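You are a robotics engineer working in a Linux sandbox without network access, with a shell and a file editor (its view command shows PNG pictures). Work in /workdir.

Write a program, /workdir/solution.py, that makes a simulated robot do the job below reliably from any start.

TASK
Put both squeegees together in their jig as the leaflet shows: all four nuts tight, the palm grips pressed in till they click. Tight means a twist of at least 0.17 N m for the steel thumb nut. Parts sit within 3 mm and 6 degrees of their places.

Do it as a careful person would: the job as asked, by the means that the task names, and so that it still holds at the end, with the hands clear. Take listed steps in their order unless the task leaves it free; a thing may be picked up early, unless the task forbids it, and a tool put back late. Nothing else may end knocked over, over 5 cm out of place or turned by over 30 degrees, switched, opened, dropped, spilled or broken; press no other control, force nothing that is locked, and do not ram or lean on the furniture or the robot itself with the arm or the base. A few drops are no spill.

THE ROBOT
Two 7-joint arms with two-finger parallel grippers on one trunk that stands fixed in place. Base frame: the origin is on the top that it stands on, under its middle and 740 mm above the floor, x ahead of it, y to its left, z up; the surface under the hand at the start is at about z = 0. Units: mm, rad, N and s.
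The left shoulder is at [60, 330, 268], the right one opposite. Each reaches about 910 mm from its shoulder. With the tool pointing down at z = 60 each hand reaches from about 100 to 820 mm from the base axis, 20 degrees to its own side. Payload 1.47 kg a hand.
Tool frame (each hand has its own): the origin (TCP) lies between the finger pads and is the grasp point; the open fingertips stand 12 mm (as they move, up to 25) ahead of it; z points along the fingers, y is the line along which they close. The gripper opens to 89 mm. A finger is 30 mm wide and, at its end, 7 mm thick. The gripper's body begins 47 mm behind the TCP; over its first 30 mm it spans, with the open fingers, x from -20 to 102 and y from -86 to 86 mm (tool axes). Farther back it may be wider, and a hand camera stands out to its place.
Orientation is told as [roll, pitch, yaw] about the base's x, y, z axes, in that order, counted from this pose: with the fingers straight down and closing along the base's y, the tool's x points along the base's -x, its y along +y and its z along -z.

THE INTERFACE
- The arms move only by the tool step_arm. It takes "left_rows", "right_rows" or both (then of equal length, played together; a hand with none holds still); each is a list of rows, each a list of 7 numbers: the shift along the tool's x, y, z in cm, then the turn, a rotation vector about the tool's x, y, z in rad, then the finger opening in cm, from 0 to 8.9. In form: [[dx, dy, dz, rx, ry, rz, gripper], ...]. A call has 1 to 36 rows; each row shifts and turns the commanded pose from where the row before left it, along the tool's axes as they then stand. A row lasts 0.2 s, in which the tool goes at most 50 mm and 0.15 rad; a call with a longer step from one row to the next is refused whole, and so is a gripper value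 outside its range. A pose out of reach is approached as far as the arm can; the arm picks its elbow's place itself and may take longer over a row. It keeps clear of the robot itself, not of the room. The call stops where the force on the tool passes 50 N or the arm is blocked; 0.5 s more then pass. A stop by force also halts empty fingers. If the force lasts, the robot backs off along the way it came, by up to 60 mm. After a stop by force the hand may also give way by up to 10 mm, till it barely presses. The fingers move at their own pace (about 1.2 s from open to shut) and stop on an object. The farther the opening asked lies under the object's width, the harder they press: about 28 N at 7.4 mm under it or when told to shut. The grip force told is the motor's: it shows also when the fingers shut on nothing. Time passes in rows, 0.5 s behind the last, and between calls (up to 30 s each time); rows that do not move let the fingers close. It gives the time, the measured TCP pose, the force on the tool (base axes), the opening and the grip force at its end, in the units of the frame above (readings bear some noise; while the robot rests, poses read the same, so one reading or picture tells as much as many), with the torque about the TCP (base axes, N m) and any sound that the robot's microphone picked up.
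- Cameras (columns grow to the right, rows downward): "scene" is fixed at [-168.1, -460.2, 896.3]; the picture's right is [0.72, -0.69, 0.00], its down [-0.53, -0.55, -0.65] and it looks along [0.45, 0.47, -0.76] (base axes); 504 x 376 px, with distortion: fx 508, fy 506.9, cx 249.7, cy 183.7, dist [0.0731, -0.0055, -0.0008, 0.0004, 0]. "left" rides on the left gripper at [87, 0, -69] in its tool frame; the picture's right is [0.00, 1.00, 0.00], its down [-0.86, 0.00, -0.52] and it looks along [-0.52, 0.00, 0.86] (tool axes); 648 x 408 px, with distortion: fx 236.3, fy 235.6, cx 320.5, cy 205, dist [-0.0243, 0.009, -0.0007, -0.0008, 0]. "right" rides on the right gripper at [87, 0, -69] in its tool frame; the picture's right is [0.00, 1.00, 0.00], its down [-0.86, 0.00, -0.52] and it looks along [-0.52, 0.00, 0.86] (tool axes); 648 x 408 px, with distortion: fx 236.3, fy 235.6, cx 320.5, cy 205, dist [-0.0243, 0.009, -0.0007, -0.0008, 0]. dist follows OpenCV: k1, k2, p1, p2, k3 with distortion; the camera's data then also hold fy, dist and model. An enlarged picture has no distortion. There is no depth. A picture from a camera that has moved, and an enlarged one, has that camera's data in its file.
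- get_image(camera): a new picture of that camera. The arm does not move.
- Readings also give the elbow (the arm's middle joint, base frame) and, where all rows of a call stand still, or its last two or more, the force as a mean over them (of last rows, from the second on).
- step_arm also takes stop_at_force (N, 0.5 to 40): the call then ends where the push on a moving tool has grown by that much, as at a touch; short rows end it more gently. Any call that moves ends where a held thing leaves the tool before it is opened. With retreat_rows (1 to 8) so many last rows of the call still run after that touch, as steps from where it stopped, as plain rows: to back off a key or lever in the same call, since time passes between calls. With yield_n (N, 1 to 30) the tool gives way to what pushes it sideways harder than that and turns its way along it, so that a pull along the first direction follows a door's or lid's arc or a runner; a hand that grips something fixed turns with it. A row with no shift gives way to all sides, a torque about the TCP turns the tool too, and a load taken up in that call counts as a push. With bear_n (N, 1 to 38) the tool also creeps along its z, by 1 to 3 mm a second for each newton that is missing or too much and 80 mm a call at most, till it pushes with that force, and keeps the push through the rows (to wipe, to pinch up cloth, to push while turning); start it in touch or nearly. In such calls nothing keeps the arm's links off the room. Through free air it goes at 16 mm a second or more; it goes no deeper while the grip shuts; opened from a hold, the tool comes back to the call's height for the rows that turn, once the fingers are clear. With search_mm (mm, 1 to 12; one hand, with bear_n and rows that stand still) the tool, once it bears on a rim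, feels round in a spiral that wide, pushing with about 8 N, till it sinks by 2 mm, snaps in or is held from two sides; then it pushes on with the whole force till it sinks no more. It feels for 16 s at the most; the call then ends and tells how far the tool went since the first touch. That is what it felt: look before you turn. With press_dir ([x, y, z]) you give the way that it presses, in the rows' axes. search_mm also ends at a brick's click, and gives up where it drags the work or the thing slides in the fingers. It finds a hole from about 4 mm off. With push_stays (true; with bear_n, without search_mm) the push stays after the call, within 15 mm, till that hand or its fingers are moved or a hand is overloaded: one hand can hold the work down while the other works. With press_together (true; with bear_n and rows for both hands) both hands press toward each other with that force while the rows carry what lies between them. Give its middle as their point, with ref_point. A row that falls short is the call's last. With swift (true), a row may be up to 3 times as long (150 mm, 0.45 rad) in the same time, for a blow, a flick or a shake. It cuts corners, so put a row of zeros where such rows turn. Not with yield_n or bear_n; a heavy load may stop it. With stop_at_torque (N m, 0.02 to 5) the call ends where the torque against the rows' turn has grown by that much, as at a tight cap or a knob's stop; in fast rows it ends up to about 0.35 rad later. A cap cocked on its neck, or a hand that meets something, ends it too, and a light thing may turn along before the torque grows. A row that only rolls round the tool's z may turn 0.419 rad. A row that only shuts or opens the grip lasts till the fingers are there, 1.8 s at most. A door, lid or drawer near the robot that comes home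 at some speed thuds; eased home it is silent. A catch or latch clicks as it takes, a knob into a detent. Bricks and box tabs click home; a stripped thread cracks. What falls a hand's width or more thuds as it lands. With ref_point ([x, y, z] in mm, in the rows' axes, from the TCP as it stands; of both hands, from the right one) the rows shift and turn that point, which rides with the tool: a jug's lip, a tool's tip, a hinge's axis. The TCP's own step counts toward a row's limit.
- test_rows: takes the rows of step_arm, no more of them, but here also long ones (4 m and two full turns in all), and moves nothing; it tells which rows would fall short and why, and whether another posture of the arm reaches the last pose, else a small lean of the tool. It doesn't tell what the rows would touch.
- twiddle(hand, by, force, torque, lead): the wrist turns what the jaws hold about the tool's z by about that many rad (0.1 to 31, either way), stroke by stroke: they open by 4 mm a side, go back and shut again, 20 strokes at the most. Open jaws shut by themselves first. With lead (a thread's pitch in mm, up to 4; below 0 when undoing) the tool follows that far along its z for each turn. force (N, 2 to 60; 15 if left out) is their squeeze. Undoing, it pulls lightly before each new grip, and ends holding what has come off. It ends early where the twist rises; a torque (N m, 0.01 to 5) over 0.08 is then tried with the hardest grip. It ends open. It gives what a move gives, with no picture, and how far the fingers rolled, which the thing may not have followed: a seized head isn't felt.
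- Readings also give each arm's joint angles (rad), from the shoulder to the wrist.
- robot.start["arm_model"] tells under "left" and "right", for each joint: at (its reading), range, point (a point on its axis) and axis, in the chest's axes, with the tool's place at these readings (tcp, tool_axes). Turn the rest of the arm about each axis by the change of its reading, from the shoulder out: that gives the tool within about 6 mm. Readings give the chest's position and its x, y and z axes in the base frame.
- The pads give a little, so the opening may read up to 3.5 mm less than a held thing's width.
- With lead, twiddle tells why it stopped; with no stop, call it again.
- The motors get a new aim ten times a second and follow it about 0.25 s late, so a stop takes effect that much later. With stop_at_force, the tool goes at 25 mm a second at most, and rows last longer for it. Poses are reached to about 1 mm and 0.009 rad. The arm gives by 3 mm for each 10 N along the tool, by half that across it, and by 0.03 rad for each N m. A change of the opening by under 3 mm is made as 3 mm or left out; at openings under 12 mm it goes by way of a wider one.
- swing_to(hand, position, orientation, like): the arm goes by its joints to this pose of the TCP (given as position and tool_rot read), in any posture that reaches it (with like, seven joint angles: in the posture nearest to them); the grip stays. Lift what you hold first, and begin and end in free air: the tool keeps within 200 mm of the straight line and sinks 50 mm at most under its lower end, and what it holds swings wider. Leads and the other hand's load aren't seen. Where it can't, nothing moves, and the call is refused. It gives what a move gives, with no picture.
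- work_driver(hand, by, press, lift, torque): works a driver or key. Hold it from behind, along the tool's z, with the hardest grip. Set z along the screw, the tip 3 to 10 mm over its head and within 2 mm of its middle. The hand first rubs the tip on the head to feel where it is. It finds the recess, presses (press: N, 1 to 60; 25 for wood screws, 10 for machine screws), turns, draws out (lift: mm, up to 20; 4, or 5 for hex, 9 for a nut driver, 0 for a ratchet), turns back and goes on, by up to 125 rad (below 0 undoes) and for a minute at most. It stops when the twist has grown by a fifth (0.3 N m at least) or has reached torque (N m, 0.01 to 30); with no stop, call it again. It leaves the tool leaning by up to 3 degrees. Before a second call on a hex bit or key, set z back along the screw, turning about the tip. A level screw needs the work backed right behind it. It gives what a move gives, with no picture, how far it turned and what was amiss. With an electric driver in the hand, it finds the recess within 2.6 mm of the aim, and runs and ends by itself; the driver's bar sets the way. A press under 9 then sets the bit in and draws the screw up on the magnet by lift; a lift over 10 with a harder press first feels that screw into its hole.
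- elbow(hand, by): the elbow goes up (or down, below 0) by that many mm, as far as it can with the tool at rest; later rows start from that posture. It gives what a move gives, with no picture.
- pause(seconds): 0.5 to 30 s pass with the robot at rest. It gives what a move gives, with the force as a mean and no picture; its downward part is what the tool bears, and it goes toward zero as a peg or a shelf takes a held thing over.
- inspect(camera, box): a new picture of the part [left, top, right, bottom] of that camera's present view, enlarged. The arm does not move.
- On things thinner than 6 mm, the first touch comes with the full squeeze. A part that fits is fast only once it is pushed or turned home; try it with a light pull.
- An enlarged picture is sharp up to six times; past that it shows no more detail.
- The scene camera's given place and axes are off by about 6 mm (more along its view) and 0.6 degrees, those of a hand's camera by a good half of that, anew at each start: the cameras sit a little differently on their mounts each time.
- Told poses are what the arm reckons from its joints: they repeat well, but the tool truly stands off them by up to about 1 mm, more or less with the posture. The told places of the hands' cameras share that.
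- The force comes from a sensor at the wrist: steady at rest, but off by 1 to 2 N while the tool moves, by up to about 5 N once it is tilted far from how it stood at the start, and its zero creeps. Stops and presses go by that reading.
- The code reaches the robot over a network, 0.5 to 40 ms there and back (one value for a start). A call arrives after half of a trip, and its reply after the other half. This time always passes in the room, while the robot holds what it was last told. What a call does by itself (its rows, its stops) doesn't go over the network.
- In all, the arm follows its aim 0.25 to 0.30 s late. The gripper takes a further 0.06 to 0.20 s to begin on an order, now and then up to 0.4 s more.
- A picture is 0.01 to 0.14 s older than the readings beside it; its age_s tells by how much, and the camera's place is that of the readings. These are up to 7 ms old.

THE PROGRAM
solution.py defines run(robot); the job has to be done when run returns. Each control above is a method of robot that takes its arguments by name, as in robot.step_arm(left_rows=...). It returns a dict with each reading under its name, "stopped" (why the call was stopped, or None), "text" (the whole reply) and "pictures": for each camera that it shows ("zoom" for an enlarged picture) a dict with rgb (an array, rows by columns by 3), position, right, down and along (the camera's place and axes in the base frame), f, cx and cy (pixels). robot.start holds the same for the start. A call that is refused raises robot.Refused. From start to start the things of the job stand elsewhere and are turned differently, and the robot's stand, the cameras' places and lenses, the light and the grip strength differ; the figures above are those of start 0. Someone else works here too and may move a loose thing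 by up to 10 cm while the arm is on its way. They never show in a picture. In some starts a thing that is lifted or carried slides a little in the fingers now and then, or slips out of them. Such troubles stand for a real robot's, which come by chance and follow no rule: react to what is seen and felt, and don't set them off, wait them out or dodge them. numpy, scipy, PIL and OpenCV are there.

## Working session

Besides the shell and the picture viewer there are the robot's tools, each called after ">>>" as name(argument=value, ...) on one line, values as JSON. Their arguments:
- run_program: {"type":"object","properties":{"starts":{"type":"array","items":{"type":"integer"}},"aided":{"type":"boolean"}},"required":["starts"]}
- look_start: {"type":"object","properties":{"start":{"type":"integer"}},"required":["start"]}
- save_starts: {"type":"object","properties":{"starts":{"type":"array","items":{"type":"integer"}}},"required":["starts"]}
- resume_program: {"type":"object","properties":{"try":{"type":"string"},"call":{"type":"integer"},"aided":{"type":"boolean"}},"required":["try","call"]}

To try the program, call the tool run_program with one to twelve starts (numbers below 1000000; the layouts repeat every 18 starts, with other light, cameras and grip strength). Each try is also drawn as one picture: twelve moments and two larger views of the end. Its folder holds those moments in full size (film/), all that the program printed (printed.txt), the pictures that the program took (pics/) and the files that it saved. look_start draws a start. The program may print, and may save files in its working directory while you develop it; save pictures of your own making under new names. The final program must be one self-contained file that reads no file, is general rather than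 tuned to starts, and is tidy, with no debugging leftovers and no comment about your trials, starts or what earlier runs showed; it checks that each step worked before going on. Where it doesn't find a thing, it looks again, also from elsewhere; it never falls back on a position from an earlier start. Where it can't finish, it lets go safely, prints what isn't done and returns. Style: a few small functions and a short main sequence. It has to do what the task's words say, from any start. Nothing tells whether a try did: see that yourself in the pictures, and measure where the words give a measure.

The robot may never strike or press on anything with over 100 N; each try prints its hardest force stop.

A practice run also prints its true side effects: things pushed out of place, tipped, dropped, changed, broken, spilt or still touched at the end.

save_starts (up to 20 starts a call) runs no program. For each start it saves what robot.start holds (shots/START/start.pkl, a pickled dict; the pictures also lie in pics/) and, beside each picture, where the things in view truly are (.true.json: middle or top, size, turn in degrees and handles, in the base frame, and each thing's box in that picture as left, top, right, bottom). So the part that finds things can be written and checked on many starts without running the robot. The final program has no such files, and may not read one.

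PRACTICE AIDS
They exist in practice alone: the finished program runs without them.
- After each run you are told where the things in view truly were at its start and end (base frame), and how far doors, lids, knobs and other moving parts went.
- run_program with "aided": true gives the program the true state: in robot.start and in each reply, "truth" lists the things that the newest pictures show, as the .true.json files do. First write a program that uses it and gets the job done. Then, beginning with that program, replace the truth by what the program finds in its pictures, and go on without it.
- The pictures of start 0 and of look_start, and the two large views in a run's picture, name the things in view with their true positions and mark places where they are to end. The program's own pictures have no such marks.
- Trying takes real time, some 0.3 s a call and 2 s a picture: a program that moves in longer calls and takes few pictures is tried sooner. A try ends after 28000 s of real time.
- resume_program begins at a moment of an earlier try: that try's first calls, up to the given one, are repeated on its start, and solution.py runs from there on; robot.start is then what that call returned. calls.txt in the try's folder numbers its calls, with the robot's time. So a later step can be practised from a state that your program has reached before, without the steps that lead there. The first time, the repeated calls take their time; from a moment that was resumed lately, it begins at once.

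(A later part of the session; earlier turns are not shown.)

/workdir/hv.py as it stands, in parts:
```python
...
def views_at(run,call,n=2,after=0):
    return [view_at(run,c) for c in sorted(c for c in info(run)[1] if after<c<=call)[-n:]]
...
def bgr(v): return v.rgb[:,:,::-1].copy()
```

```bash
cd /workdir; cut -c1-230 runs/026_start542/log.txt | sed -n 1,140p
```

```text
[36 45s] survey ['[ 561.  -117.6    0. ] y-91.4 lean[ 0.7 26.3]'] jig 0.88; short ho 0.91 0.42; long hol 0.79 0.36; orange r 0.88; green ru 0.88; short cl 0.87 0.58; long cla 0.80 0.36; palm gri 0.86 0.79 0.45; thumb nu 0.94 0.92 
[56 83s] calib 6 [-2.8 -0.9  2.3]r[-0.  -0.2 -0. ] [389.1 175.   15. ] y89.8 0.66
[56 83s] calib 6 [-0.2 -0.1  0. ]r[-0.  0.  0.] [389. 175.  15.] y89.7 0.66
[61 95s]      ~ elbow {'hand': 'right', 'by': 100} [-0.745, -0.284, 0.555, 2.564] [50.0, -283.0, 562.1]
[65 99s]      ~ elbow {'hand': 'right', 'by': 100} [-0.202, -0.197, 0.431, 2.503] [54.0, -306.0, 564.9]
[75 110s]      ~ elbow {'hand': 'right', 'by': 100} [0.066, -0.234, -0.773, 2.525] [31.1, -369.0, 561.9]
[79 114s] calib 6 [ 3.7 -2.6  5.6]r[-0.1 -0.  -0.1] [ 388.5 -415.2   14.8] y90.0 0.52
[79 114s] calib 6 [ 0.5  0.1 -0.2]r[-0.  -0.1 -0.1] [ 388.5 -415.2   15. ] y90.0 0.52
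[87 125s]      ~ elbow {'hand': 'left', 'by': 100} [-0.309, -1.096, -0.623, 2.564] [-179.0, 286.0, 440.2]
[108 147s] survey ['[ 561.  -117.6    0. ] y-91.4 lean[ 0.7 26.3]'] jig 0.81; short ho 0.89 0.42; long hol 0.76 0.40; orange r 0.89; green ru 0.99; short cl 0.99 0.71; long cla 0.99 0.39; palm gri 1.00 0.91 0.45; thumb nu 0.99 0.8
[108 147s] FIND jig
[113 163s] examine jig [ 370. -118.   18.] 0.81 right -> [ 370.8 -120.4    0.4] y-90.0 sc 0.55 
[113 163s] FIND long holder
[120 180s] examine long holder [560. 240.  24.] 0.76 left -> [562.7 241.4   6.2] y120.8 lean[1.  3.5] sc 0.70 
[122 180s]  plan left open 59 cost 0.0+1.4+0.8 from [551.8 233.1  38.8] y-59.2 lean[1.  3.5] to [ 454.6 -120.4   55.4] y90.0 seat calls 2
[126 188s]   last look [-0.3 -0.2  0.1]r[0.  0.  0.2] sc 0.71
[130 197s]   picked: w 45.2 hold off [-0.1  0.2  0.2]r[0.  0.1 0.2]
[137 207s]   sight [-0.6 -0.3 -0.3]r[ 0.  -0.  -0.3] sc 0.64 load sc 0.79
[140 209s]    in hand [ 0.8  0.  -0. ] [ 0. -0.  0.] 0.78 
[145 217s]    lowered True over goal 2.9 part vs seat [ 0.4 -0.   0. ]r[-0.4 -0.1 -0.1]
[153 226s]   check True [-0.3  0.3 -1.2]r[-0.2 -0.1  0. ] sc 0.71 
[153 226s] FIND short holder
[160 237s] examine short holder [ 512. -540.   24.] 0.89 right -> [ 513.7 -542.3    8.5] y68.4 sc 0.73 
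[162 237s]  plan right open 59 cost 0.0+0.6+0.2 from [ 499.7 -536.8   40.5] y68.4 to [ 332.3 -119.6   55.1] y-90.4 seat calls 2
[166 244s]   last look [-0.2  0.6 -0. ]r[-0.  0.  0.] sc 0.68
[173 256s]   picked: w 44.8 hold off [-0.3  0.7  0.3]r[0.2 0.4 0.1]
[180 266s]   sight [ 0.6 -0.3  0. ]r[-0.  -0.   0.2] sc 0.63 load sc 0.77
[188 277s]    lowered True over goal 3.8 part vs seat [-0.3  0.3  0.8]r[-0.1 -0.  -0.3]
[196 286s]   check True [0.1 0.7 0.1]r[ 0.1 -0.2 -0.1] sc 0.69 
[196 286s] FIND green rubber
[201 291s] examine green rubber [ 388. -414.   18.] 0.99 right -> [ 388.9 -415.3   16.1] y-89.9 sc 0.77 
[203 291s]  plan right open 62 cost 0.0+0.8+0.3 from [ 388.9 -415.3   41.2] y-89.9 to [ 407.1 -119.7   76. ] y-90.3 seat calls 2
[207 298s]   last look [-0.8 -0.3 -0.1]r[-0.   0.  -0.1] sc 0.74
[214 310s]      ~ step_arm {} | stopped in row 4 (right hand): the held thing left the tool
[214 310s] TROUBLE the green rubber slipped out of the fingers at [ 388.3 -414.5  107.3] y-89.6
[215 312s] FIND green rubber
[220 318s] examine green rubber [ 388. -415.   12.] 2.0 right -> [ 387.6 -415.1   16. ] y-89.5 sc 1.19 
[222 318s]  plan right open 62 cost 0.0+0.9+0.3 from [ 387.6 -415.1   41.1] y-89.5 to [ 407.1 -119.7   76. ] y-90.3 seat calls 2
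[226 347s]   last look [-0.8 -0.3 -0.1]r[-0.   0.  -0.1] sc 0.76
[233 360s]   picked: w 48.0 hold off [ 0.   0.2 -0.6]r[-0.1  0.   0. ]
[240 365s]   sight [0.3 0.6 0.1]r[-0.  -0.   0.1] sc 0.62 load sc 0.8
[242 367s]      ~ step_arm {} | stopped in row 6 (right hand): the held thing left the tool
[242 367s] TROUBLE the green rubber slipped out of the fingers at [ 407.5 -119.7   96.1] y-90.3
[244 370s] FIND green rubber
[249 375s] examine green rubber [ 408. -119.   24.] 2.0 right -> [ 372.5 -119.3   29.9] y90.0 lean[ 0.  29.2] sc 0.76 
[249 375s]  plan None calls 0
[255 420s]    swept [ 374.9 -127.2   56.9] y179.8 behind [  0. 104.   0.] went [  0.2 103.    0.4]
[256 422s] FIND green rubber
[261 426s] examine green rubber [375. -47.  34.] 2.0 right -> [372.3 -18.6  29.2] y91.7 lean[-7.6 21.8] sc 0.79 
[263 426s]  plan right open 62 cost 4.6+0.6+1.2 from [381.7   8.6  52.9] y-92.2 lean[13.  21.6] to [ 407.6 -143.7   79.8] y89.8 lean[-20.1   0.1] seat calls 2
[267 455s]   last look [-0.   0.  -0.1]r[ 0. -0. -0.] sc 0.82
[271 464s]   picked: w 48.0 hold off [-0.1 -0.5 -0.5]r[ 0.1  0.3 -0. ]
[275 470s]    in hand [0.1 0.5 0.1] [-0. -0.  0.] 0.84 
[278 472s]   sight [-0.2 -2.8  0. ]r[-0.  -0.   1.1] sc 0.55 load sc 0.82
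[283 478s]    lowered True over goal 25.9 part vs seat [-0.4  0.7 23.2]r[0.1 0.7 0.3]
[284 482s]      ~ step_arm {'bear_n': 10, 'search_mm': 4} | the right went: [-0.5, -1.3, -6.9] / stopped in row 5 (right hand): SANK
[284 482s]    pressed by [-0.6 -1.4 -8.4] part vs seat [ 0.2  0.8 15.5]r[1.5 2.2 0.2]
[291 493s]    lowered True over goal 22.9 z 77.3
[292 495s]      ~ step_arm {'bear_n': 10} | 
[292 495s]    pressed by [ 0.4  0.  -0.3] z 77.0
[293 497s]    push 19.6 clicks [False, False]
[297 502s]    lowered True over goal 25.7 z 80.1
[298 505s]      ~ step_arm {'bear_n': 10} | 
[298 505s]    pressed by [ 0.1  0.  -0.2] z 79.9
[299 506s]    push 22.5 clicks [False, False]
[303 512s]    lowered True over goal 19.7 z 74.1
[304 515s]      ~ step_arm {'bear_n': 10} | 
[304 515s]    pressed by [  0.5  -0.2 -16.7] z 57.4
[305 516s]    push -0.0 clicks [False, False]
[311 525s]   check False [-0.8  3.3  1.3]r[-0.4 -0.2 -0.9] sc 0.68 
[311 525s] TROUBLE the green rubber is not fast in its place at [ 429.  -154.8  192.4] y-148.7 lean[-0.2 -0.1]
[311 525s] FIND green rubber
[316 529s] examine green rubber [ 405. -121.   44.] 2.0 right -> [ 409.2 -120.1   27.8] y-89.9 lean[ 0.  -3.9] sc 0.85 
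[316 529s]  plan None calls 0
[319 559s]    lowered True over goal 6.3 z 57.6
[320 564s]      ~ step_arm {'bear_n': 7} | 
[320 564s]    pressed by [-25.3  47.8  -0.4] z 57.2
[320 564s]    swept [383.2 -72.1  57.2] y179.7 lean[-0.  -0.3] top [-28.1  48.5   0. ] went [-25.3  47.8  -0.4]
[321 565s] FIND green rubber
[326 570s] examine green rubber [391. -87.  32.] 2.0 right -> [ 406.3 -119.2   24.8] y-90.1 sc 0.81 
[326 570s]  plan None calls 0
[331 600s]    swept [ 407.2 -226.3   55.3] y-179.8 lean[ 0.  -0.2] behind [ 0.1 56.   0. ] went [ 0.   4.  -0.2]
[332 602s] FIND green rubber
[337 606s] examine green rubber [ 407. -116.   29.] 2.0 right -> [ 406.3 -119.2   24.8] y-90.0 sc 0.89 
[337 606s]  plan None calls 0
[340 630s]    lowered True over goal 9.1 z 57.4
[341 636s]      ~ step_arm {'bear_n': 7} | 
[341 636s]    pressed by [  1.3 -68.9   0.7] z 58.1
[341 636s]    swept [ 407.9 -187.5   58.1] y-178.7 lean[ 0.7 -0.5] top [ -0. -80.   0.] went [  1.3 -68.9   0.7]
[342 637s] FIND green rubber
[347 641s] examine green rubber [ 407. -167.   29.] 2.0 right -> [ 412.4 -143.3   25.6] y-93.7 sc 0.81 
[347 641s]  plan None calls 0
[350 666s]    lowered True over goal 8.5 z 57.5
[351 671s]      ~ step_arm {'bear_n': 7} | 
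[351 671s]    pressed by [-27.2 -43.3  -0.2] z 57.3
[351 671s]    swept [ 385.3 -185.7   57.3] y176.7 lean[ 0.7 -0.7] top [-31.1 -46.6   0. ] went [-27.2 -43.3  -0.2]
[352 672s] FIND green rubber
[357 676s] examine green rubber [ 393. -173.   30.] 2.0 right -> [ 410.3 -143.6   24.6] y-93.5 sc 0.84 
[357 676s]  plan None calls 0
[360 701s]    lowered True over goal 9.8 z 57.8
[361 707s]      ~ step_arm {'bear_n': 7} | 
[361 707s]    pressed by [-32.9  69.1  -1.4] z 56.4
[361 707s]    swept [377.3 -73.6  56.4] y176.4 lean[-0.  -0.2] top [-35.8  71.6   0. ] went [-32.9  69.1  -1.4]
[362 709s] FIND green rubber
[367 713s] examine green rubber [387. -95.  29.] 2.0 right -> [ 410.3 -140.5   24.1] y-93.4 sc 0.78 
[367 713s]  plan None calls 0
[370 740s]    lowered True over goal 10.1 z 57.7
[371 743s]      ~ step_arm {'bear_n': 7} | 
[371 743s]    pressed by [-27.2   2.4  -0.7] z 57.0
[371 743s]    swept [ 383.2 -137.8   57. ] y176.4 lean[ 0.1 -1. ] top [-31.9   1.9   0. ] went [-27.2   2.4  -0.7]
[372 745s] FIND green rubber
[377 749s] examine green rubber [ 391. -139.   29.] 2.0 right -> [ 410.6 -140.9   25.5] y-93.5 sc 0.84 
[377 749s]  plan None calls 0
[382 778s]    swept [418.  -27.   56.3] y-93.6 lean[-0.2 -0.1] behind [ -4.9 -79.8   0. ] went [ 0.2 -4.1  0.2]
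[383 780s] FIND green rubber
[388 784s] examine green rubber [ 411. -144.   30.] 2.0 right -> [ 410.5 -142.9   25.6] y-93.0 sc 0.84 
[388 784s]  plan None calls 0
[391 809s]    lowered True over goal 8.4 z 57.4
[392 813s]      ~ step_arm {'bear_n': 7} | 
[392 813s]    pressed by [-26.5 -42.8  -0.1] z 57.3
[392 813s]    swept [ 383.9 -185.5   57.3] y177.3 lean[ 0.4 -0.7] top [-30.5 -47.    0. ] went [-26.5 -42.8  -0.1]
[393 815s] PRINT Stopped, since the green rubber could not be fitted. Not fitted: orange rubber, green rubber, short clamp strip, long clamp strip, thumb nut, thumb nut, thumb nut, thumb nut, palm grip, palm grip.
[395 819s] END {'step_arm': 210, 'test_rows': 101, 'inspect': 80, 'elbow': 4} {'step_arm': 494, 'test_rows': 195, 'inspect': 58, 'elbow': 3} real 1162s cpu 279
```

```bash
cd /workdir && grep -n "FIND palm" runs/026_start547/log.txt | head; awk '/FIND palm/{f=1} f' runs/026_start547/log.txt | cut -c1-230 | head -60; grep -n survey runs/026_start547/log.txt | cut -c1-330
```

```text
180:[723 1556s] FIND palm grip
186:[794 1593s] FIND palm grip
[723 1556s] FIND palm grip
[745 1568s] examine palm grip [ 202. -312.   17.] 0.93 right -> [ 203.3 -311.1    8.1] y100.6 sc 1.38 
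[785 1575s]  plan left open 40 cost 4.6+0.2+0.1 from [ 199.4 -290.5   44.2] y100.6 lean[-19.7  -3.7] to [284.4 -48.4  80.7] y90.3 lean[-20.1  -0.1] seat calls 40
[789 1584s]   last look [-1.  -0.8 -0. ]r[-0.  -0.   0.4] sc 0.92
[793 1592s] TROUBLE the left arm does not get down far enough at [ 198.3 -289.7   47.9] y101.0 lean[-19.9  -3.8]
[794 1593s]      ~ step_arm {} | left hand out of reach, approached as far as the arm can: row 2 (row 2: the arm would meet the other arm; short by 19.0 mm and 0.0 rad)
[794 1593s] FIND palm grip
[820 1593s] PRINT the left arm finds no clear way: looking again
[843 1593s] PRINT the left arm finds no clear way: looking again
[866 1593s] PRINT the left arm finds no clear way: looking again
[889 1593s] PRINT the left arm finds no clear way: looking again
[912 1593s] PRINT the left arm finds no clear way: looking again
[912 1593s] PRINT Stopped, since no palm grip is to be seen. Not fitted: palm grip, palm grip.
[923 1593s] TROUBLE the left arm finds no clear way at [ 198.  -289.9   90. ] y100.9 lean[-19.6  -4. ]
[923 1593s] END {'step_arm': 357, 'test_rows': 410, 'inspect': 125, 'elbow': 15, 'twiddle': 16} {'step_arm': 844, 'test_rows': 215, 'inspect': 95, 'elbow': 19, 'twiddle': 1371} real 2726s cpu 73
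1:[36 46s] survey ['[511.  -67.6   0. ] y-91.4 lean[ 0.7 26.3]'] jig 0.80; short ho 0.83 0.39; long hol 0.72 0.37; orange r 0.88; green ru 0.97; short cl 0.96 0.44; long cla 0.81 0.41; palm gri 0.92 0.78 0.46; thumb nu 0.96 0.86 0.73 0.69 0.56
10:[108 152s] survey ['[509.  -70.2   0. ] y-89.3 lean[-0.3 26.4]'] jig 0.92; short ho 0.84 0.40; long hol 0.74 0.40; orange r 0.90; green ru 0.98; short cl 0.99 0.49; long cla 0.97 0.37; palm gri 0.93 0.81 0.47; thumb nu 0.95 0.90 0.90 0.89 0.65
```

```bash
cd /workdir && grep -n "FIND thumb" runs/026_start541/log.txt | head -30; awk '/FIND thumb/{n++} n>=4' runs/026_start541/log.txt | cut -c1-210 | head -120
```

```text
100:[424 669s] FIND thumb nut
106:[442 691s] FIND thumb nut
116:[479 767s] FIND thumb nut
123:[505 822s] FIND thumb nut
141:[548 1089s] FIND thumb nut
160:[589 1320s] FIND thumb nut
167:[689 1369s] FIND thumb nut
184:[738 1584s] FIND thumb nut
221:[1086 2027s] FIND thumb nut
228:[1117 2088s] FIND thumb nut
233:[1136 2112s] FIND thumb nut
241:[1171 2179s] FIND thumb nut
253:[1254 2283s] FIND thumb nut
259:[1271 2304s] FIND thumb nut
265:[1291 2330s] FIND thumb nut
272:[1325 2400s] FIND thumb nut
292:[1502 2627s] FIND thumb nut
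303:[1565 2766s] FIND thumb nut
309:[1578 2779s] FIND thumb nut
[505 822s] FIND thumb nut
[510 826s] examine thumb nut [263. 441.  17.] 2.0 left -> [265.8 445.6   8.7] y33.4 sc 0.84 
[512 826s]  plan left open 37 cost 0.0+0.7+0.0 from [265.8 445.6  42.4] y-146.6 to [416.4 120.3  85.9] y150.1 seat calls 2
[516 831s]   last look [ 0.1 -0.1  0. ]r[ 0.  0. -0.] sc 0.84
[520 839s]   picked: w 23.2 hold off [-0.4 -0.4 -0.9]r[-0.1 -0.1 -0.2]
[527 845s]   sight [ 0.1 -0.2 -0.2]r[ 0.  0. -0.] sc 0.72 load sc 0.79
[533 852s]    lowered True over goal 9.6 part vs seat [ 0.1 -0.1  6.6]r[0.  0.1 0.2]
[538 920s]      ~ twiddle {'by': 31} | fingers rolled: 18.326 / strokes: 7
[538 920s]    twisted [-0.5 -0.6 -3.4] [415.1 119.8  79.2]
[539 980s]      ~ twiddle {'by': 31} | fingers rolled: 15.882 / strokes: 6
[539 980s]    twisted [ 0.1  0.9 -2.6] [415.2 120.7  76.6]
[540 1059s]      ~ twiddle {'by': 31} | fingers rolled: 9.198 / strokes: 9
[540 1059s]    twisted [ 0.7  0.4 -1.6] [415.9 121.1  75. ]
[541 1070s]      ~ twiddle {'by': 31} | fingers rolled: 0.017 / strokes: 2 / stopped: TORQUE
[541 1070s]    twisted [ 0.2  0.1 -0.2] [416.1 121.2  74.8]
[542 1083s]      ~ twiddle {'by': 3} | fingers rolled: 0.017 / strokes: 2 / stopped: TORQUE
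[542 1083s]    twisted [ 0.2  0.1 -0.2] [416.3 121.3  74.6]
[548 1089s]   check True [-0.5 -0.8  0. ]r[-0.2 -0.1  0.7] sc 0.80 
[548 1089s] FIND thumb nut
[553 1094s] examine thumb nut [ 250. -162.   16.] 0.97 left -> [ 250.4 -159.3    8. ] y-108.5 sc 0.87 
[555 1094s]  plan left open 37 cost 0.0+0.1+0.0 from [ 250.4 -159.3   41.7] y101.5 to [416.2 240.2  85.8] y-180.0 seat calls 2
[559 1098s]   last look [-0.2 -0.2  0. ]r[ 0.  0. -0.] sc 0.83
[563 1106s]   picked: w 22.8 hold off [ 0.1  0.1 -0.2]r[-0.1  0.2  0. ]
[567 1110s]    in hand [ 2.7 -0.1  2.2] [-0.  -0.1  0. ] 0.75 SLID
[570 1113s]   sight [-0.6 -0.3  0.1]r[ 0.   0.  -0.2] sc 0.72 load sc 0.73
[575 1118s]    lowered True over goal 15.8 part vs seat [-0.4  0.1 12.8]r[-0.2 -0.  -0. ]
[576 1126s]      ~ step_arm {'bear_n': 10, 'search_mm': 4} | the left went: [1.0, 0.3, -4.5] / stopped in row 5 (left hand): SANK
[576 1126s]    pressed by [ 1.4  0.3 -4.5] part vs seat [-1.7  0.   8.3]r[ 0.2 -0.2 -0.1]
[580 1193s]      ~ twiddle {'by': 31} | fingers rolled: 18.675 / strokes: 7
[580 1193s]    twisted [-1.6  0.3 -2.7] [416.2 240.8  81.9]
[581 1253s]      ~ twiddle {'by': 31} | fingers rolled: 15.708 / strokes: 6
[581 1253s]    twisted [-0.9  0.2 -4.1] [415.3 241.   77.8]
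[582 1286s]      ~ twiddle {'by': 31} | fingers rolled: 3.194 / strokes: 4 / stopped: TORQUE
[582 1286s]    twisted [ 0.7  0.  -1.2] [416.  241.   76.6]
[583 1312s]      ~ twiddle {'by': 3} | fingers rolled: 2.042 / strokes: 4 / stopped: TORQUE
[583 1312s]    twisted [-0.1 -0.3 -0.8] [415.9 240.7  75.8]
[589 1320s]   check True [ 0.5 -0.2 -0.1]r[-0.   0.1 -0.3] sc 0.81 
[589 1320s] FIND thumb nut
[624 1332s]      ~ elbow {'hand': 'right', 'by': 100} [-1.045, 0.464, 2.78, 2.759] [120.0, -396.0, 552.0]
[627 1334s] examine thumb nut [  62. -204.   16.] 0.94 right -> [  61.2 -202.2   -0.1] y80.9 sc 0.91 
[675 1344s]  plan right open 37 cost 2.5+0.4+0.0 from [  61.6 -200.    34.1] y-99.1 lean[-28.3   4.5] to [ 391.9 -199.9   48. ] y-150.0 lean[-14.3  24.8] ASIDE calls 48
[679 1350s]   last look [ 0.2 -0.3 -0. ]r[0. 0. 0.] sc 0.87
[683 1358s]   picked: w 23.2 hold off [-0.7 -0.4  0.4]r[ 0.1 -0.2 -0. ]
[687 1367s]    lowered True over goal 14.4 part vs seat [ 25.1 441.1 -34.1]r[-0.1  0.1 30.4]
[689 1369s] FIND thumb nut
[692 1373s]      ~ elbow {'hand': 'right', 'by': 100} [-0.063, -0.398, 0.609, 2.676] [-12.0, -295.2, 555.2]
[695 1375s] examine thumb nut [ 390. -200.   17.] 2.0 right -> [ 389.8 -200.8    8.3] y120.0 sc 0.92 
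[697 1375s]  plan right open 37 cost 0.0+0.0+0.1 from [ 389.8 -200.8   42. ] y-150.0 to [294.6 138.   87.2] y-119.9 seat calls 2
[701 1380s]   last look [-0.1 -0.1  0. ]r[0. 0. 0.] sc 0.88
[708 1392s]   picked: w 23.2 hold off [-0.5 -0.3 -1. ]r[ 0.1  0.2 -0.2]
[715 1398s]   sight [-0.4  0.2 -0.3]r[-0.   0.   0.1] sc 0.78 load sc 0.82
[723 1408s]    lowered True over goal 7.9 part vs seat [-0.5 -0.4  4.9]r[-0.   0.  -0.1]
[729 1477s]      ~ twiddle {'by': 31} | fingers rolled: 18.326 / strokes: 7
[729 1477s]    twisted [-0.9 -0.5 -3.4] [294.  138.6  78.4]
[730 1539s]      ~ twiddle {'by': 31} | fingers rolled: 16.406 / strokes: 6
[730 1539s]    twisted [ 0.  -1.2 -3.2] [294.  137.4  75.2]
[731 1564s]      ~ twiddle {'by': 31} | fingers rolled: 2.304 / strokes: 3 / stopped: TORQUE
[731 1564s]    twisted [-0.2  0.6 -0.8] [293.8 138.   74.4]
[732 1576s]      ~ twiddle {'by': 3} | fingers rolled: 0.017 / strokes: 2 / stopped: TORQUE
[732 1576s]    twisted [-0.3  0.4 -0.3] [293.5 138.4  74.1]
[738 1584s]   check True [ 0.1 -1.1 -0.7]r[-0.2  0.1  2.4] sc 0.80 
[738 1584s] FIND thumb nut
[745 1595s] examine thumb nut [514. 638.  16.] 0.72 left -> None
[755 1605s] examine thumb nut [529. 643.  16.] 0.65 left -> None
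[758 1611s]      ~ elbow {'hand': 'left', 'by': 100} [-0.731, -0.023, -1.03, 2.361] [45.1, 377.0, 562.0]
[761 1613s] examine thumb nut [ 26. 778.  16.] 0.68 left -> None
[768 1625s] examine thumb nut [252. 170.  16.] 0.66 right -> None
[776 1638s]      ~ elbow {'hand': 'left', 'by': 100} [-0.565, -0.522, -0.424, 2.344] [-40.1, 292.0, 546.1]
[797 1659s] survey ['[561.5 182.7   0. ] y-91.4 lean[ 0.7 26.3]'] jig ; short ho ; long hol ; orange r ; green ru ; short cl ; long cla ; palm gri 0.91 0.90 0.42; thumb nu 0.91 0.72 0.58 0.56 0.56
[804 1674s] examine thumb nut [338. 442.  16.] 0.91 left -> None
[814 1683s] examine thumb nut [337. 443.  16.] 0.97 left -> None
[819 1689s] examine thumb nut [518. 640.  16.] 0.72 left -> None
[829 1698s] examine thumb nut [531. 643.  16.] 0.65 left -> None
[851 1720s] examine thumb nut [562.  30.  16.] 0.58 right -> None
[879 1745s] examine thumb nut [562.  52.  16.] 0.56 right -> None
[886 1752s] examine thumb nut [158. 636.  16.] 0.56 left -> None
[898 1766s]      ~ elbow {'hand': 'left', 'by': 100} [0.166, -0.944, 0.705, 2.48] [-157.0, 331.9, 472.2]
[913 1782s] survey ['[563.5 184.7   0. ] y-91.4 lean[ 0.7 26.3]'] jig ; short ho 0.37; long hol ; orange r ; green ru ; short cl 0.41; long cla ; palm gri 0.95 0.91 0.41; thumb nu 0.97 0.73 0.60 0.60 0.60
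[918 1793s] examine thumb nut [295. 222.  52.] 2.0 right -> None
[930 1832s] examine thumb nut [237. 326.  49.] 1.9 left -> None
[937 1844s] examine thumb nut [248. 191.  16.] 0.51 right -> None
[942 1850s] examine thumb nut [248. 163.  16.] 0.49 right -> None
[949 1861s] examine thumb nut [336. 442.  16.] 0.97 left -> None
[959 1870s] examine thumb nut [335. 443.  16.] 0.97 left -> None
[964 1876s] examine thumb nut [518. 634.  16.] 0.73 left -> None
[974 1885s] examine thumb nut [529. 643.  16.] 0.65 left -> None
[996 1907s] examine thumb nut [560.  20.  16.] 0.6 right -> None
[1001 1914s] examine thumb nut [250. 166.  16.] 0.6 right -> None
[1029 1946s] survey ['[563.5 184.7   0. ] y-91.4 lean[ 0.7 26.3]'] jig ; short ho ; long hol ; orange r ; green ru ; short cl 0.38 0.36; long cla 0.38; palm gri 0.93 0.91 0.41; thumb nu 0.93 0.74 0.65 0.58 0.57
[1036 1960s] examine thumb nut [338. 442.  16.] 0.93 left -> None
[1046 1970s] examine thumb nut [335. 443.  16.] 0.98 left -> None
[1051 1976s] examine thumb nut [516. 636.  16.] 0.74 left -> None
[1061 1986s] examine thumb nut [527. 643.  16.] 0.64 left -> None
[1068 1998s] examine thumb nut [250. 168.  16.] 0.65 right -> None
[1075 2011s] examine thumb nut [156. 634.  16.] 0.58 left -> [178.1 648.1  46.8] y-105.5 lean[ 60.7 -16.8] sc 0.67 
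[1077 2011s]  plan left open 37 cost 1.6+0.2+0.0 from [174.  633.4  69.6] y-105.5 lean[12.1 -3.4] to [396.3 389.   43.8] y180.0 lean[ 0.  29.8] ASIDE calls 2
[1081 2018s]   last look [-1.4  4.9 -2.8]r[ 1.1  0.  -0.5] sc 0.77
[1085 2025s] TROUBLE the fingers missed the thumb nut at [179.3 635.4  69.6] y-106.6 lean[12.  -3.7]
[1086 2027s] FIND thumb nut
[1091 2030s] examine thumb nut [181. 642.  51.] 1.9 left -> None
[1101 2066s] examine thumb nut [211. 610.  73.] 1.9 left -> None
[1106 2072s] examine thumb nut [154. 637.  16.] 0.52 left -> [166.6 644.8  29.1] y-106.5 lean[ 60.4 -17.9] sc 0.77 
[1108 2072s]  plan left open 37 cost 1.6+0.2+0.0 from [162.3 630.1  51.8] y-106.5 lean[12.1 -3.6] to [396.3 389.   43.8] y180.0 lean[ 0.  29.8] ASIDE calls 2
[1112 2078s]   last look [-0.8  0.9 -1.6]r[ 0.1  0.  -0. ] sc 0.8
[1116 2086s] TROUBLE the fingers missed the thumb nut at [163.6 632.2  51.6] y-106.7 lean[12. -4.]
[1117 2088s] FIND thumb nut
[1122 2092s] examine thumb nut [166. 639.  33.] 1.9 left -> [178.4 647.1  44.4] y-105.7 lean[ 60.7 -17.1] sc 0.75 
[1124 2092s]  plan left open 37 cost 1.5+0.9+0.0 from [174.8 634.4  68.3] y-105.7 lean[21.5 -6.1] to [398.6 389.   43.2] y180.0 lean[ 0.  20.1] ASIDE calls 2
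[1128 2098s]   last look [ 0.1 -1.4  0.2]r[ 2.  0. -1.] sc 0.57
[1135 2110s] TROUBLE the fingers missed the thumb nut at [172.9 634.4  68.3] y-108.0 lean[21.3 -7. ]
[1136 2112s] FIND thumb nut
[1141 2116s] examine thumb nut [174. 640.  48.] 1.9 left -> None
[1151 2152s] examine thumb nut [209. 618.  74.] 1.9 left -> None
[1156 2158s] examine thumb nut [153. 637.  16.] 0.52 left -> [174.4 640.2  23.8] y-106.2 lean[ 60.5 -17.6] sc 0.79 
[1158 2158s]  plan left open 37 cost 2.5+0.1+0.0 from [169.5 623.4  44.5] y-106.2 lean[ 2.2 -0.6] to [392.5 391.6  43.8] y-150.0 lean[-20.1  34.7] ASIDE calls 2
[1162 2164s]   last look [-1.7  3.6 -3.4]r[ 1.3 -0.  -0.7] sc 0.69
[1167 2173s]    lowered True over goal 2.2 z 46.7
[1170 2177s] TROUBLE the fingers missed the thumb nut at [173.4 626.4  47.5] y-107.9 lean[ 2.1 -0.9]
[1171 2179s] FIND thumb nut
[1197 2206s] survey ['[563.5 184.7   0. ] y-91.4 lean[ 0.7 26.3]'] jig ; short ho ; long hol ; orange r ; green ru ; short cl 0.40 0.35; long cla 0.38; palm gri 0.94 0.92 0.42; thumb nu 0.95 0.72 0.68 0.58 0.57
```

```bash
cd /workdir && awk '/FIND thumb/{n++} n>=4' runs/026_start553/log.txt | cut -c1-210 | head -90
```

```text
[1227 664s] FIND thumb nut
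[1234 676s] examine thumb nut [ 128. -402.    9.] 1.9 right -> [ 127.8 -401.9    0.3] y-28.4 sc 0.84 
[1236 676s]  plan right open 37 cost 3.5+0.2+0.0 from [ 131.3 -407.6   33. ] y121.6 lean[34.1 21. ] to [ 396.7 -401.    46.4] y180.0 lean[ 0.  40.1] ASIDE calls 2
[1239 680s]   last look [-0.5 -0.2 -0. ]r[ 0.  0. -0.] sc 0.83
[1243 688s]   picked: w 23.7 hold off [-0.8  0.   0.1]r[0.  0.1 0. ]
[1247 696s]    lowered True over goal 14.5 z 40.5
[1249 699s] FIND thumb nut
[1254 704s] examine thumb nut [ 389. -402.   17.] 2.0 right -> [ 388.4 -401.8    7.4] y-38.7 sc 0.92 
[1256 704s]  plan right open 37 cost 0.0+0.0+0.0 from [ 388.4 -401.8   41. ] y171.3 to [294.4  22.8  85.5] y-119.8 seat calls 2
[1260 709s]   last look [-0.   0.2 -0. ]r[0. 0. 0.] sc 0.85
[1264 717s]   picked: w 23.2 hold off [-0.1  0.1  0.7]r[ 0.1  0.2 -0. ]
[1268 722s]      ~ elbow {'hand': 'right', 'by': 100} [-0.258, -0.222, 1.379, 2.461] [20.1, -266.0, 556.0]
[1272 725s]      ~ elbow {'hand': 'right', 'by': 100} [-0.452, -0.08, 1.299, 2.445] [73.9, -280.1, 561.1]
[1273 725s]   sight [0.  0.3 0.4]r[0. 0. 0.] sc 0.81 load sc 0.83
[1276 729s]      ~ elbow {'hand': 'right', 'by': 100} [-0.321, 0.148, 1.309, 2.375] [130.1, -300.0, 555.9]
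[1279 732s]    lowered True over goal 11.4 part vs seat [0.  0.1 8.4]r[ 0.1  0.  -0. ]
[1280 740s]      ~ step_arm {'bear_n': 10, 'search_mm': 4} | the right went: [-0.9, -1.5, -0.7] / stopped in row 5 (right hand): SANK
[1280 740s]    pressed by [-1.  -1.8 -4.2] part vs seat [ 1.1 -0.3  4.2]r[-0.7  1.7 -1.5]
[1284 806s]      ~ twiddle {'by': 31} | fingers rolled: 18.326 / strokes: 7
[1284 806s]    twisted [-0.1 -1.3 -3.2] [293.7  20.5  77.4]
[1285 867s]      ~ twiddle {'by': 31} | fingers rolled: 15.708 / strokes: 6
[1285 867s]    twisted [ 0.1  1.4 -2.7] [293.8  21.9  74.7]
[1286 901s]      ~ twiddle {'by': 31} | fingers rolled: 3.595 / strokes: 4 / stopped: TORQUE
[1286 901s]    twisted [ 0.3 -0.2 -1.1] [294.1  21.7  73.6]
[1287 913s]      ~ twiddle {'by': 3} | fingers rolled: 0.017 / strokes: 2 / stopped: TORQUE
[1287 913s]    twisted [-0.1  0.6 -0.3] [294.   22.3  73.3]
[1293 919s]   check True [ 0.7 -0.3 -0.2]r[-0.   0.  -0.8] sc 0.82 
[1293 919s] FIND thumb nut
[1298 924s] examine thumb nut [272. 278.  16.] 0.93 right -> [270.8 280.    7.7] y67.8 sc 0.91 
[1300 924s]  plan right open 37 cost 0.0+1.6+0.0 from [270.8 280.   41.4] y-112.2 to [416.9 -81.1  86.5] y-149.8 seat calls 2
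[1304 929s]   last look [-0.2  0.1 -0. ]r[ 0.  0. -0.] sc 0.9
[1308 937s]   picked: w 22.7 hold off [ 0.1 -0.5  1.2]r[ 0.   0.  -0.1]
[1312 940s]    in hand [-0.3  0.5 -0. ] [ 0. -0.  0.] 0.8 
[1315 942s]   sight [-1.6 -0.2 -0.3]r[-0.  0.  0.] sc 0.82 load sc 0.8
[1320 948s]    lowered True over goal 11.0 part vs seat [0.1 0.1 8. ]r[ 0.  -0.   0.3]
[1321 955s]      ~ step_arm {'bear_n': 10, 'search_mm': 4} | the right went: [-1.7, -1.2, -0.1] / stopped in row 5 (right hand): SANK
[1321 955s]    pressed by [-1.9 -0.9 -3.3] part vs seat [1.4 0.1 4.7]r[0.2 1.4 0.2]
[1325 1022s]      ~ twiddle {'by': 31} | fingers rolled: 18.326 / strokes: 7
[1325 1022s]    twisted [ 1.3  0.2 -3.5] [416.9 -80.   77.7]
[1326 1082s]      ~ twiddle {'by': 31} | fingers rolled: 15.708 / strokes: 6
[1326 1082s]    twisted [-0.5 -0.4 -3.2] [416.4 -80.4  74.5]
[1327 1116s]      ~ twiddle {'by': 31} | fingers rolled: 3.595 / strokes: 4 / stopped: TORQUE
[1327 1116s]    twisted [ 0.1  0.4 -0.8] [416.5 -80.   73.7]
[1328 1130s]      ~ twiddle {'by': 3} | fingers rolled: 0.349 / strokes: 2 / stopped: TORQUE
[1328 1130s]    twisted [ 0.4  0.1 -0.4] [416.9 -79.9  73.3]
[1334 1135s]   check True [ 0.8  0.1 -0.7]r[-0.1  0.  -2.2] sc 0.82 
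[1334 1135s] FIND thumb nut
[1339 1140s] examine thumb nut [ 250. -360.   16.] 0.92 right -> [ 250.2 -360.2    7.8] y-65.2 sc 0.90 
[1343 1144s]  plan left open 37 cost 0.0+4.5+0.0 from [ 250.2 -360.2   41.4] y114.8 to [295.  -61.2  85.9] y120.2 seat calls 4
[1347 1152s]   last look [0.3 1.  0. ]r[ 0.  0. -0.] sc 0.83
[1354 1165s]   picked: w 23.2 hold off [0.7 0.2 1.2]r[ 0.3 -0.2 -0. ]
[1358 1168s]    in hand [-0.7  0.1 -0.1] [ 0.  0. -0.] 0.75 
[1361 1170s]   sight [2.1 0.6 0.3]r[ 0.  -0.  -0.3] sc 0.76 load sc 0.78
[1366 1176s]    lowered True over goal 11.6 part vs seat [0.3 0.1 8.6]r[-0.1 -0.1  0.1]
[1367 1184s]      ~ step_arm {'bear_n': 10, 'search_mm': 4} | the left went: [-2.8, -0.1, -3.4] / stopped in row 5 (left hand): SANK
[1367 1184s]    pressed by [-2.5 -0.1 -3.6] part vs seat [1.5 1.9 5. ]r[-0.9 -0.1  0. ]
[1371 1252s]      ~ twiddle {'by': 31} | fingers rolled: 18.5 / strokes: 7
[1371 1252s]    twisted [ 2.6 -1.1 -2.2] [295.2 -63.9  79.1]
[1372 1312s]      ~ twiddle {'by': 31} | fingers rolled: 16.232 / strokes: 6
[1372 1312s]    twisted [-0.5  1.9 -1.5] [294.7 -62.   77.6]
[1373 1337s]      ~ twiddle {'by': 31} | fingers rolled: 2.304 / strokes: 3 / stopped: TORQUE
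[1373 1337s]    twisted [-0.2 -0.6 -1.4] [294.5 -62.6  76.2]
[1374 1349s]      ~ twiddle {'by': 3} | fingers rolled: 0.017 / strokes: 2 / stopped: TORQUE
[1374 1349s]    twisted [ 0.2 -0.1 -0.3] [294.7 -62.7  75.9]
[1380 1357s]   check True [ 0.2 -1.3 -0. ]r[-0.1 -0.   0.6] sc 0.77 
[1380 1357s] FIND thumb nut
[1385 1365s] examine thumb nut [138. 386.  16.] 0.89 left -> [138.7 386.3  -0.1] y13.9 sc 0.82 
[1749 1416s]  plan None calls 364
[1871 1419s] TROUBLE no arm can take the thumb nut to its place at [ 220.3 -599.4  329.7] y-179.8
[1871 1419s] FIND thumb nut
[1878 1430s] examine thumb nut [139. 386.   9.] 1.9 left -> [138.6 386.2  -0.1] y2.3 sc 0.85 
[2248 1494s]  plan None calls 370
[2370 1497s] TROUBLE no arm can take the thumb nut to its place at [ 219.4 -599.5  330. ] y179.7 lean[-0.3  0.2]
[2370 1497s] FIND thumb nut
[2377 1508s] examine thumb nut [139. 386.   9.] 1.9 left -> [138.6 386.2  -0.2] y8.9 sc 0.85 
[2723 1571s]  plan None calls 346
[2845 1574s] TROUBLE no arm can take the thumb nut to its place at [ 220.2 -599.7  330.1] y-179.8
[2845 1574s] FIND thumb nut
[2852 1585s] examine thumb nut [139. 386.   9.] 1.9 left -> [139.2 386.5   0.5] y-2.4 sc 0.86 
[3252 1649s]  plan None calls 400
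[3374 1653s] TROUBLE no arm can take the thumb nut to its place at [ 219.8 -600.1  330.2] y179.9 lean[ 0.3 -0.2]
[3374 1653s] FIND thumb nut
[3402 1686s] survey ['[563.7 -28.4   0. ] y-89.3 lean[-0.3 26.4]'] jig ; short ho ; long hol ; orange r ; green ru ; short cl ; long cla ; palm gri 0.85 0.85 0.39; thumb nu 0.77 0.62 0.61 0.59 0.58
[3409 1701s] examine thumb nut [140. 388.  16.] 0.77 left -> [138.8 386.3   0.1] y25.0 sc 0.81 
[3821 1765s]  plan None calls 412
[3943 1769s] TROUBLE no arm can take the thumb nut to its place at [ 220.  -600.1  329.6] y180.0
[3943 1769s] FIND thumb nut
[3950 1780s] examine thumb nut [139. 386.   9.] 1.9 left -> [138.7 386.3  -0.4] y10.0 sc 0.88 
[4296 1843s]  plan None calls 346
[4418 1846s] TROUBLE no arm can take the thumb nut to its place at [ 220.1 -600.   330.2] y180.0
```

```bash
cd /workdir && sed -n 100,123p runs/026_start541/log.txt | cut -c1-210; ls runs/026_start541/*.jpg | head -40 | xargs -n1 basename | tr '\n' ' '; python - <<'E'
import cv2,numpy as np
ims=[cv2.imread(f'runs/026_start541/{n}') for n in ('o0804_examine.jpg','o0949_examine.jpg','o1075_examine.jpg')]
w=min(i.shape[1] for i in ims)
cv2.imwrite('v/m1.png',np.vstack([i[:,:w] for i in ims if i is not None]))
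E
```

```text
[424 669s] FIND thumb nut
[429 675s] examine thumb nut [250. 586.  16.] 0.98 left -> [251.6 586.1   8.6] y161.4 sc 0.87 
[431 675s]  plan left open 37 cost 0.0+0.0+0.0 from [251.6 586.1  42.3] y-138.6 to [416.4 120.3  85.9] y150.1 seat calls 2
[435 680s]   last look [0.3 0.1 0. ]r[0. 0. 0.] sc 0.82
[441 690s]      ~ step_arm {} | stopped in row 5 (left hand): the held thing left the tool
[441 690s] TROUBLE the thumb nut slipped out of the fingers at [251.5 586.  107.7] y-138.9
[442 691s] FIND thumb nut
[447 695s] examine thumb nut [252. 585.  17.] 2.0 left -> None
[457 736s] examine thumb nut [202. 630.  16.] 1.9 left -> None
[462 742s] examine thumb nut [273. 544.  16.] 0.98 left -> [273.1 543.4  25.9] y-73.4 INV sc 0.78 
[464 742s]  plan left open 37 cost 9.7+0.7+0.0 from [275.3 535.8  38.2] y-73.4 lean[46.7 13.9] to [407.8 389.   42.8] y180.0 lean[ 0.  20.1] ASIDE calls 2
[467 750s]      ~ elbow {'hand': 'left', 'by': 100} [-0.789, -0.206, 0.538, 2.861] [68.0, 299.9, 564.2]
[469 752s]   last look [-0.3 -0.5  0. ]r[-0. -0.  0.] sc 0.95
[475 762s]   picked: w 23.2 hold off [ 0.9  0.1 -0.2]r[ 0.2  0.3 -0. ]
[478 765s]      ~ step_arm {} | stopped in row 14 (left hand): the held thing left the tool
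[478 765s] TROUBLE the thumb nut slipped out of the fingers at [375.3 423.2 109. ] y-154.7 lean[ 9.3 12.7]
[479 767s] FIND thumb nut
[484 771s] examine thumb nut [370. 424.  17.] 2.0 left -> None
[494 808s] examine thumb nut [262. 441.  17.] 1.9 left -> [262.9 441.1   8.3] y77.0 sc 0.86 
[496 808s]  plan left open 37 cost 0.0+0.9+0.0 from [262.9 441.1  41.9] y-163.0 to [416.4 120.3  85.9] y150.1 seat calls 2
[500 813s]   last look [0.1 0.2 0. ]r[0. 0. 0.] sc 0.83
[504 821s]      ~ step_arm {} | stopped in row 5 (left hand): the held thing left the tool
[504 821s] TROUBLE the thumb nut slipped out of the fingers at [263.3 441.6 107.4] y-163.1 lean[-0.2  0.1]
[505 822s] FIND thumb nut
o0192_check.jpg o0197_examine.jpg o0386_examine.jpg o0447_examine.jpg o0457_examine.jpg o0484_examine.jpg o0494_examine.jpg o0510_examine.jpg o0567_held.jpg o0695_examine.jpg o0745_examine.jpg o0755_examine.jpg o0761_examine.jpg o0768_examine.jpg o0804_examine.jpg o0814_examine.jpg o0819_examine.jpg o0829_examine.jpg o0851_examine.jpg o0879_examine.jpg o0886_examine.jpg o0918_examine.jpg o0930_examine.jpg o0937_examine.jpg o0942_examine.jpg o0949_examine.jpg o0959_examine.jpg o0964_examine.jpg o0974_examine.jpg o0996_examine.jpg o1001_examine.jpg o1036_examine.jpg o1046_examine.jpg o1051_examine.jpg o1061_examine.jpg o1068_examine.jpg o1091_examine.jpg o1101_examine.jpg o1122_examine.jpg o1141_examine.jpg [ WARN:0@0.025] global loadsave.cpp:275 findDecoder imread_('runs/026_start541/o1075_examine.jpg'): can't open/read file: check file path/integrity
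Traceback (most recent call last):
  File "<stdin>", line 3, in <module>
  File "<stdin>", line 3, in <genexpr>
AttributeError: 'NoneType' object has no attribute 'shape'
```

```bash
cd /workdir && cat > mv.py <<'E'
import sys,cv2,numpy as np
from hv import *
rows=[]
for a in sys.argv[1:]:
    run,c=a.split(':'); vs=views_at(run,int(c),2)
    ims=[cv2.resize(bgr(v),(600,378)) for v in vs]
    cv2.putText(ims[0],a,(3,14),0,0.5,(0,0,255),1); rows.append(np.hstack(ims))
cv2.imwrite('v/m1.png',np.vstack(rows))
E
python mv.py 026_start541:804 026_start541:949 026_start541:1075
```

```text
(no output)
```

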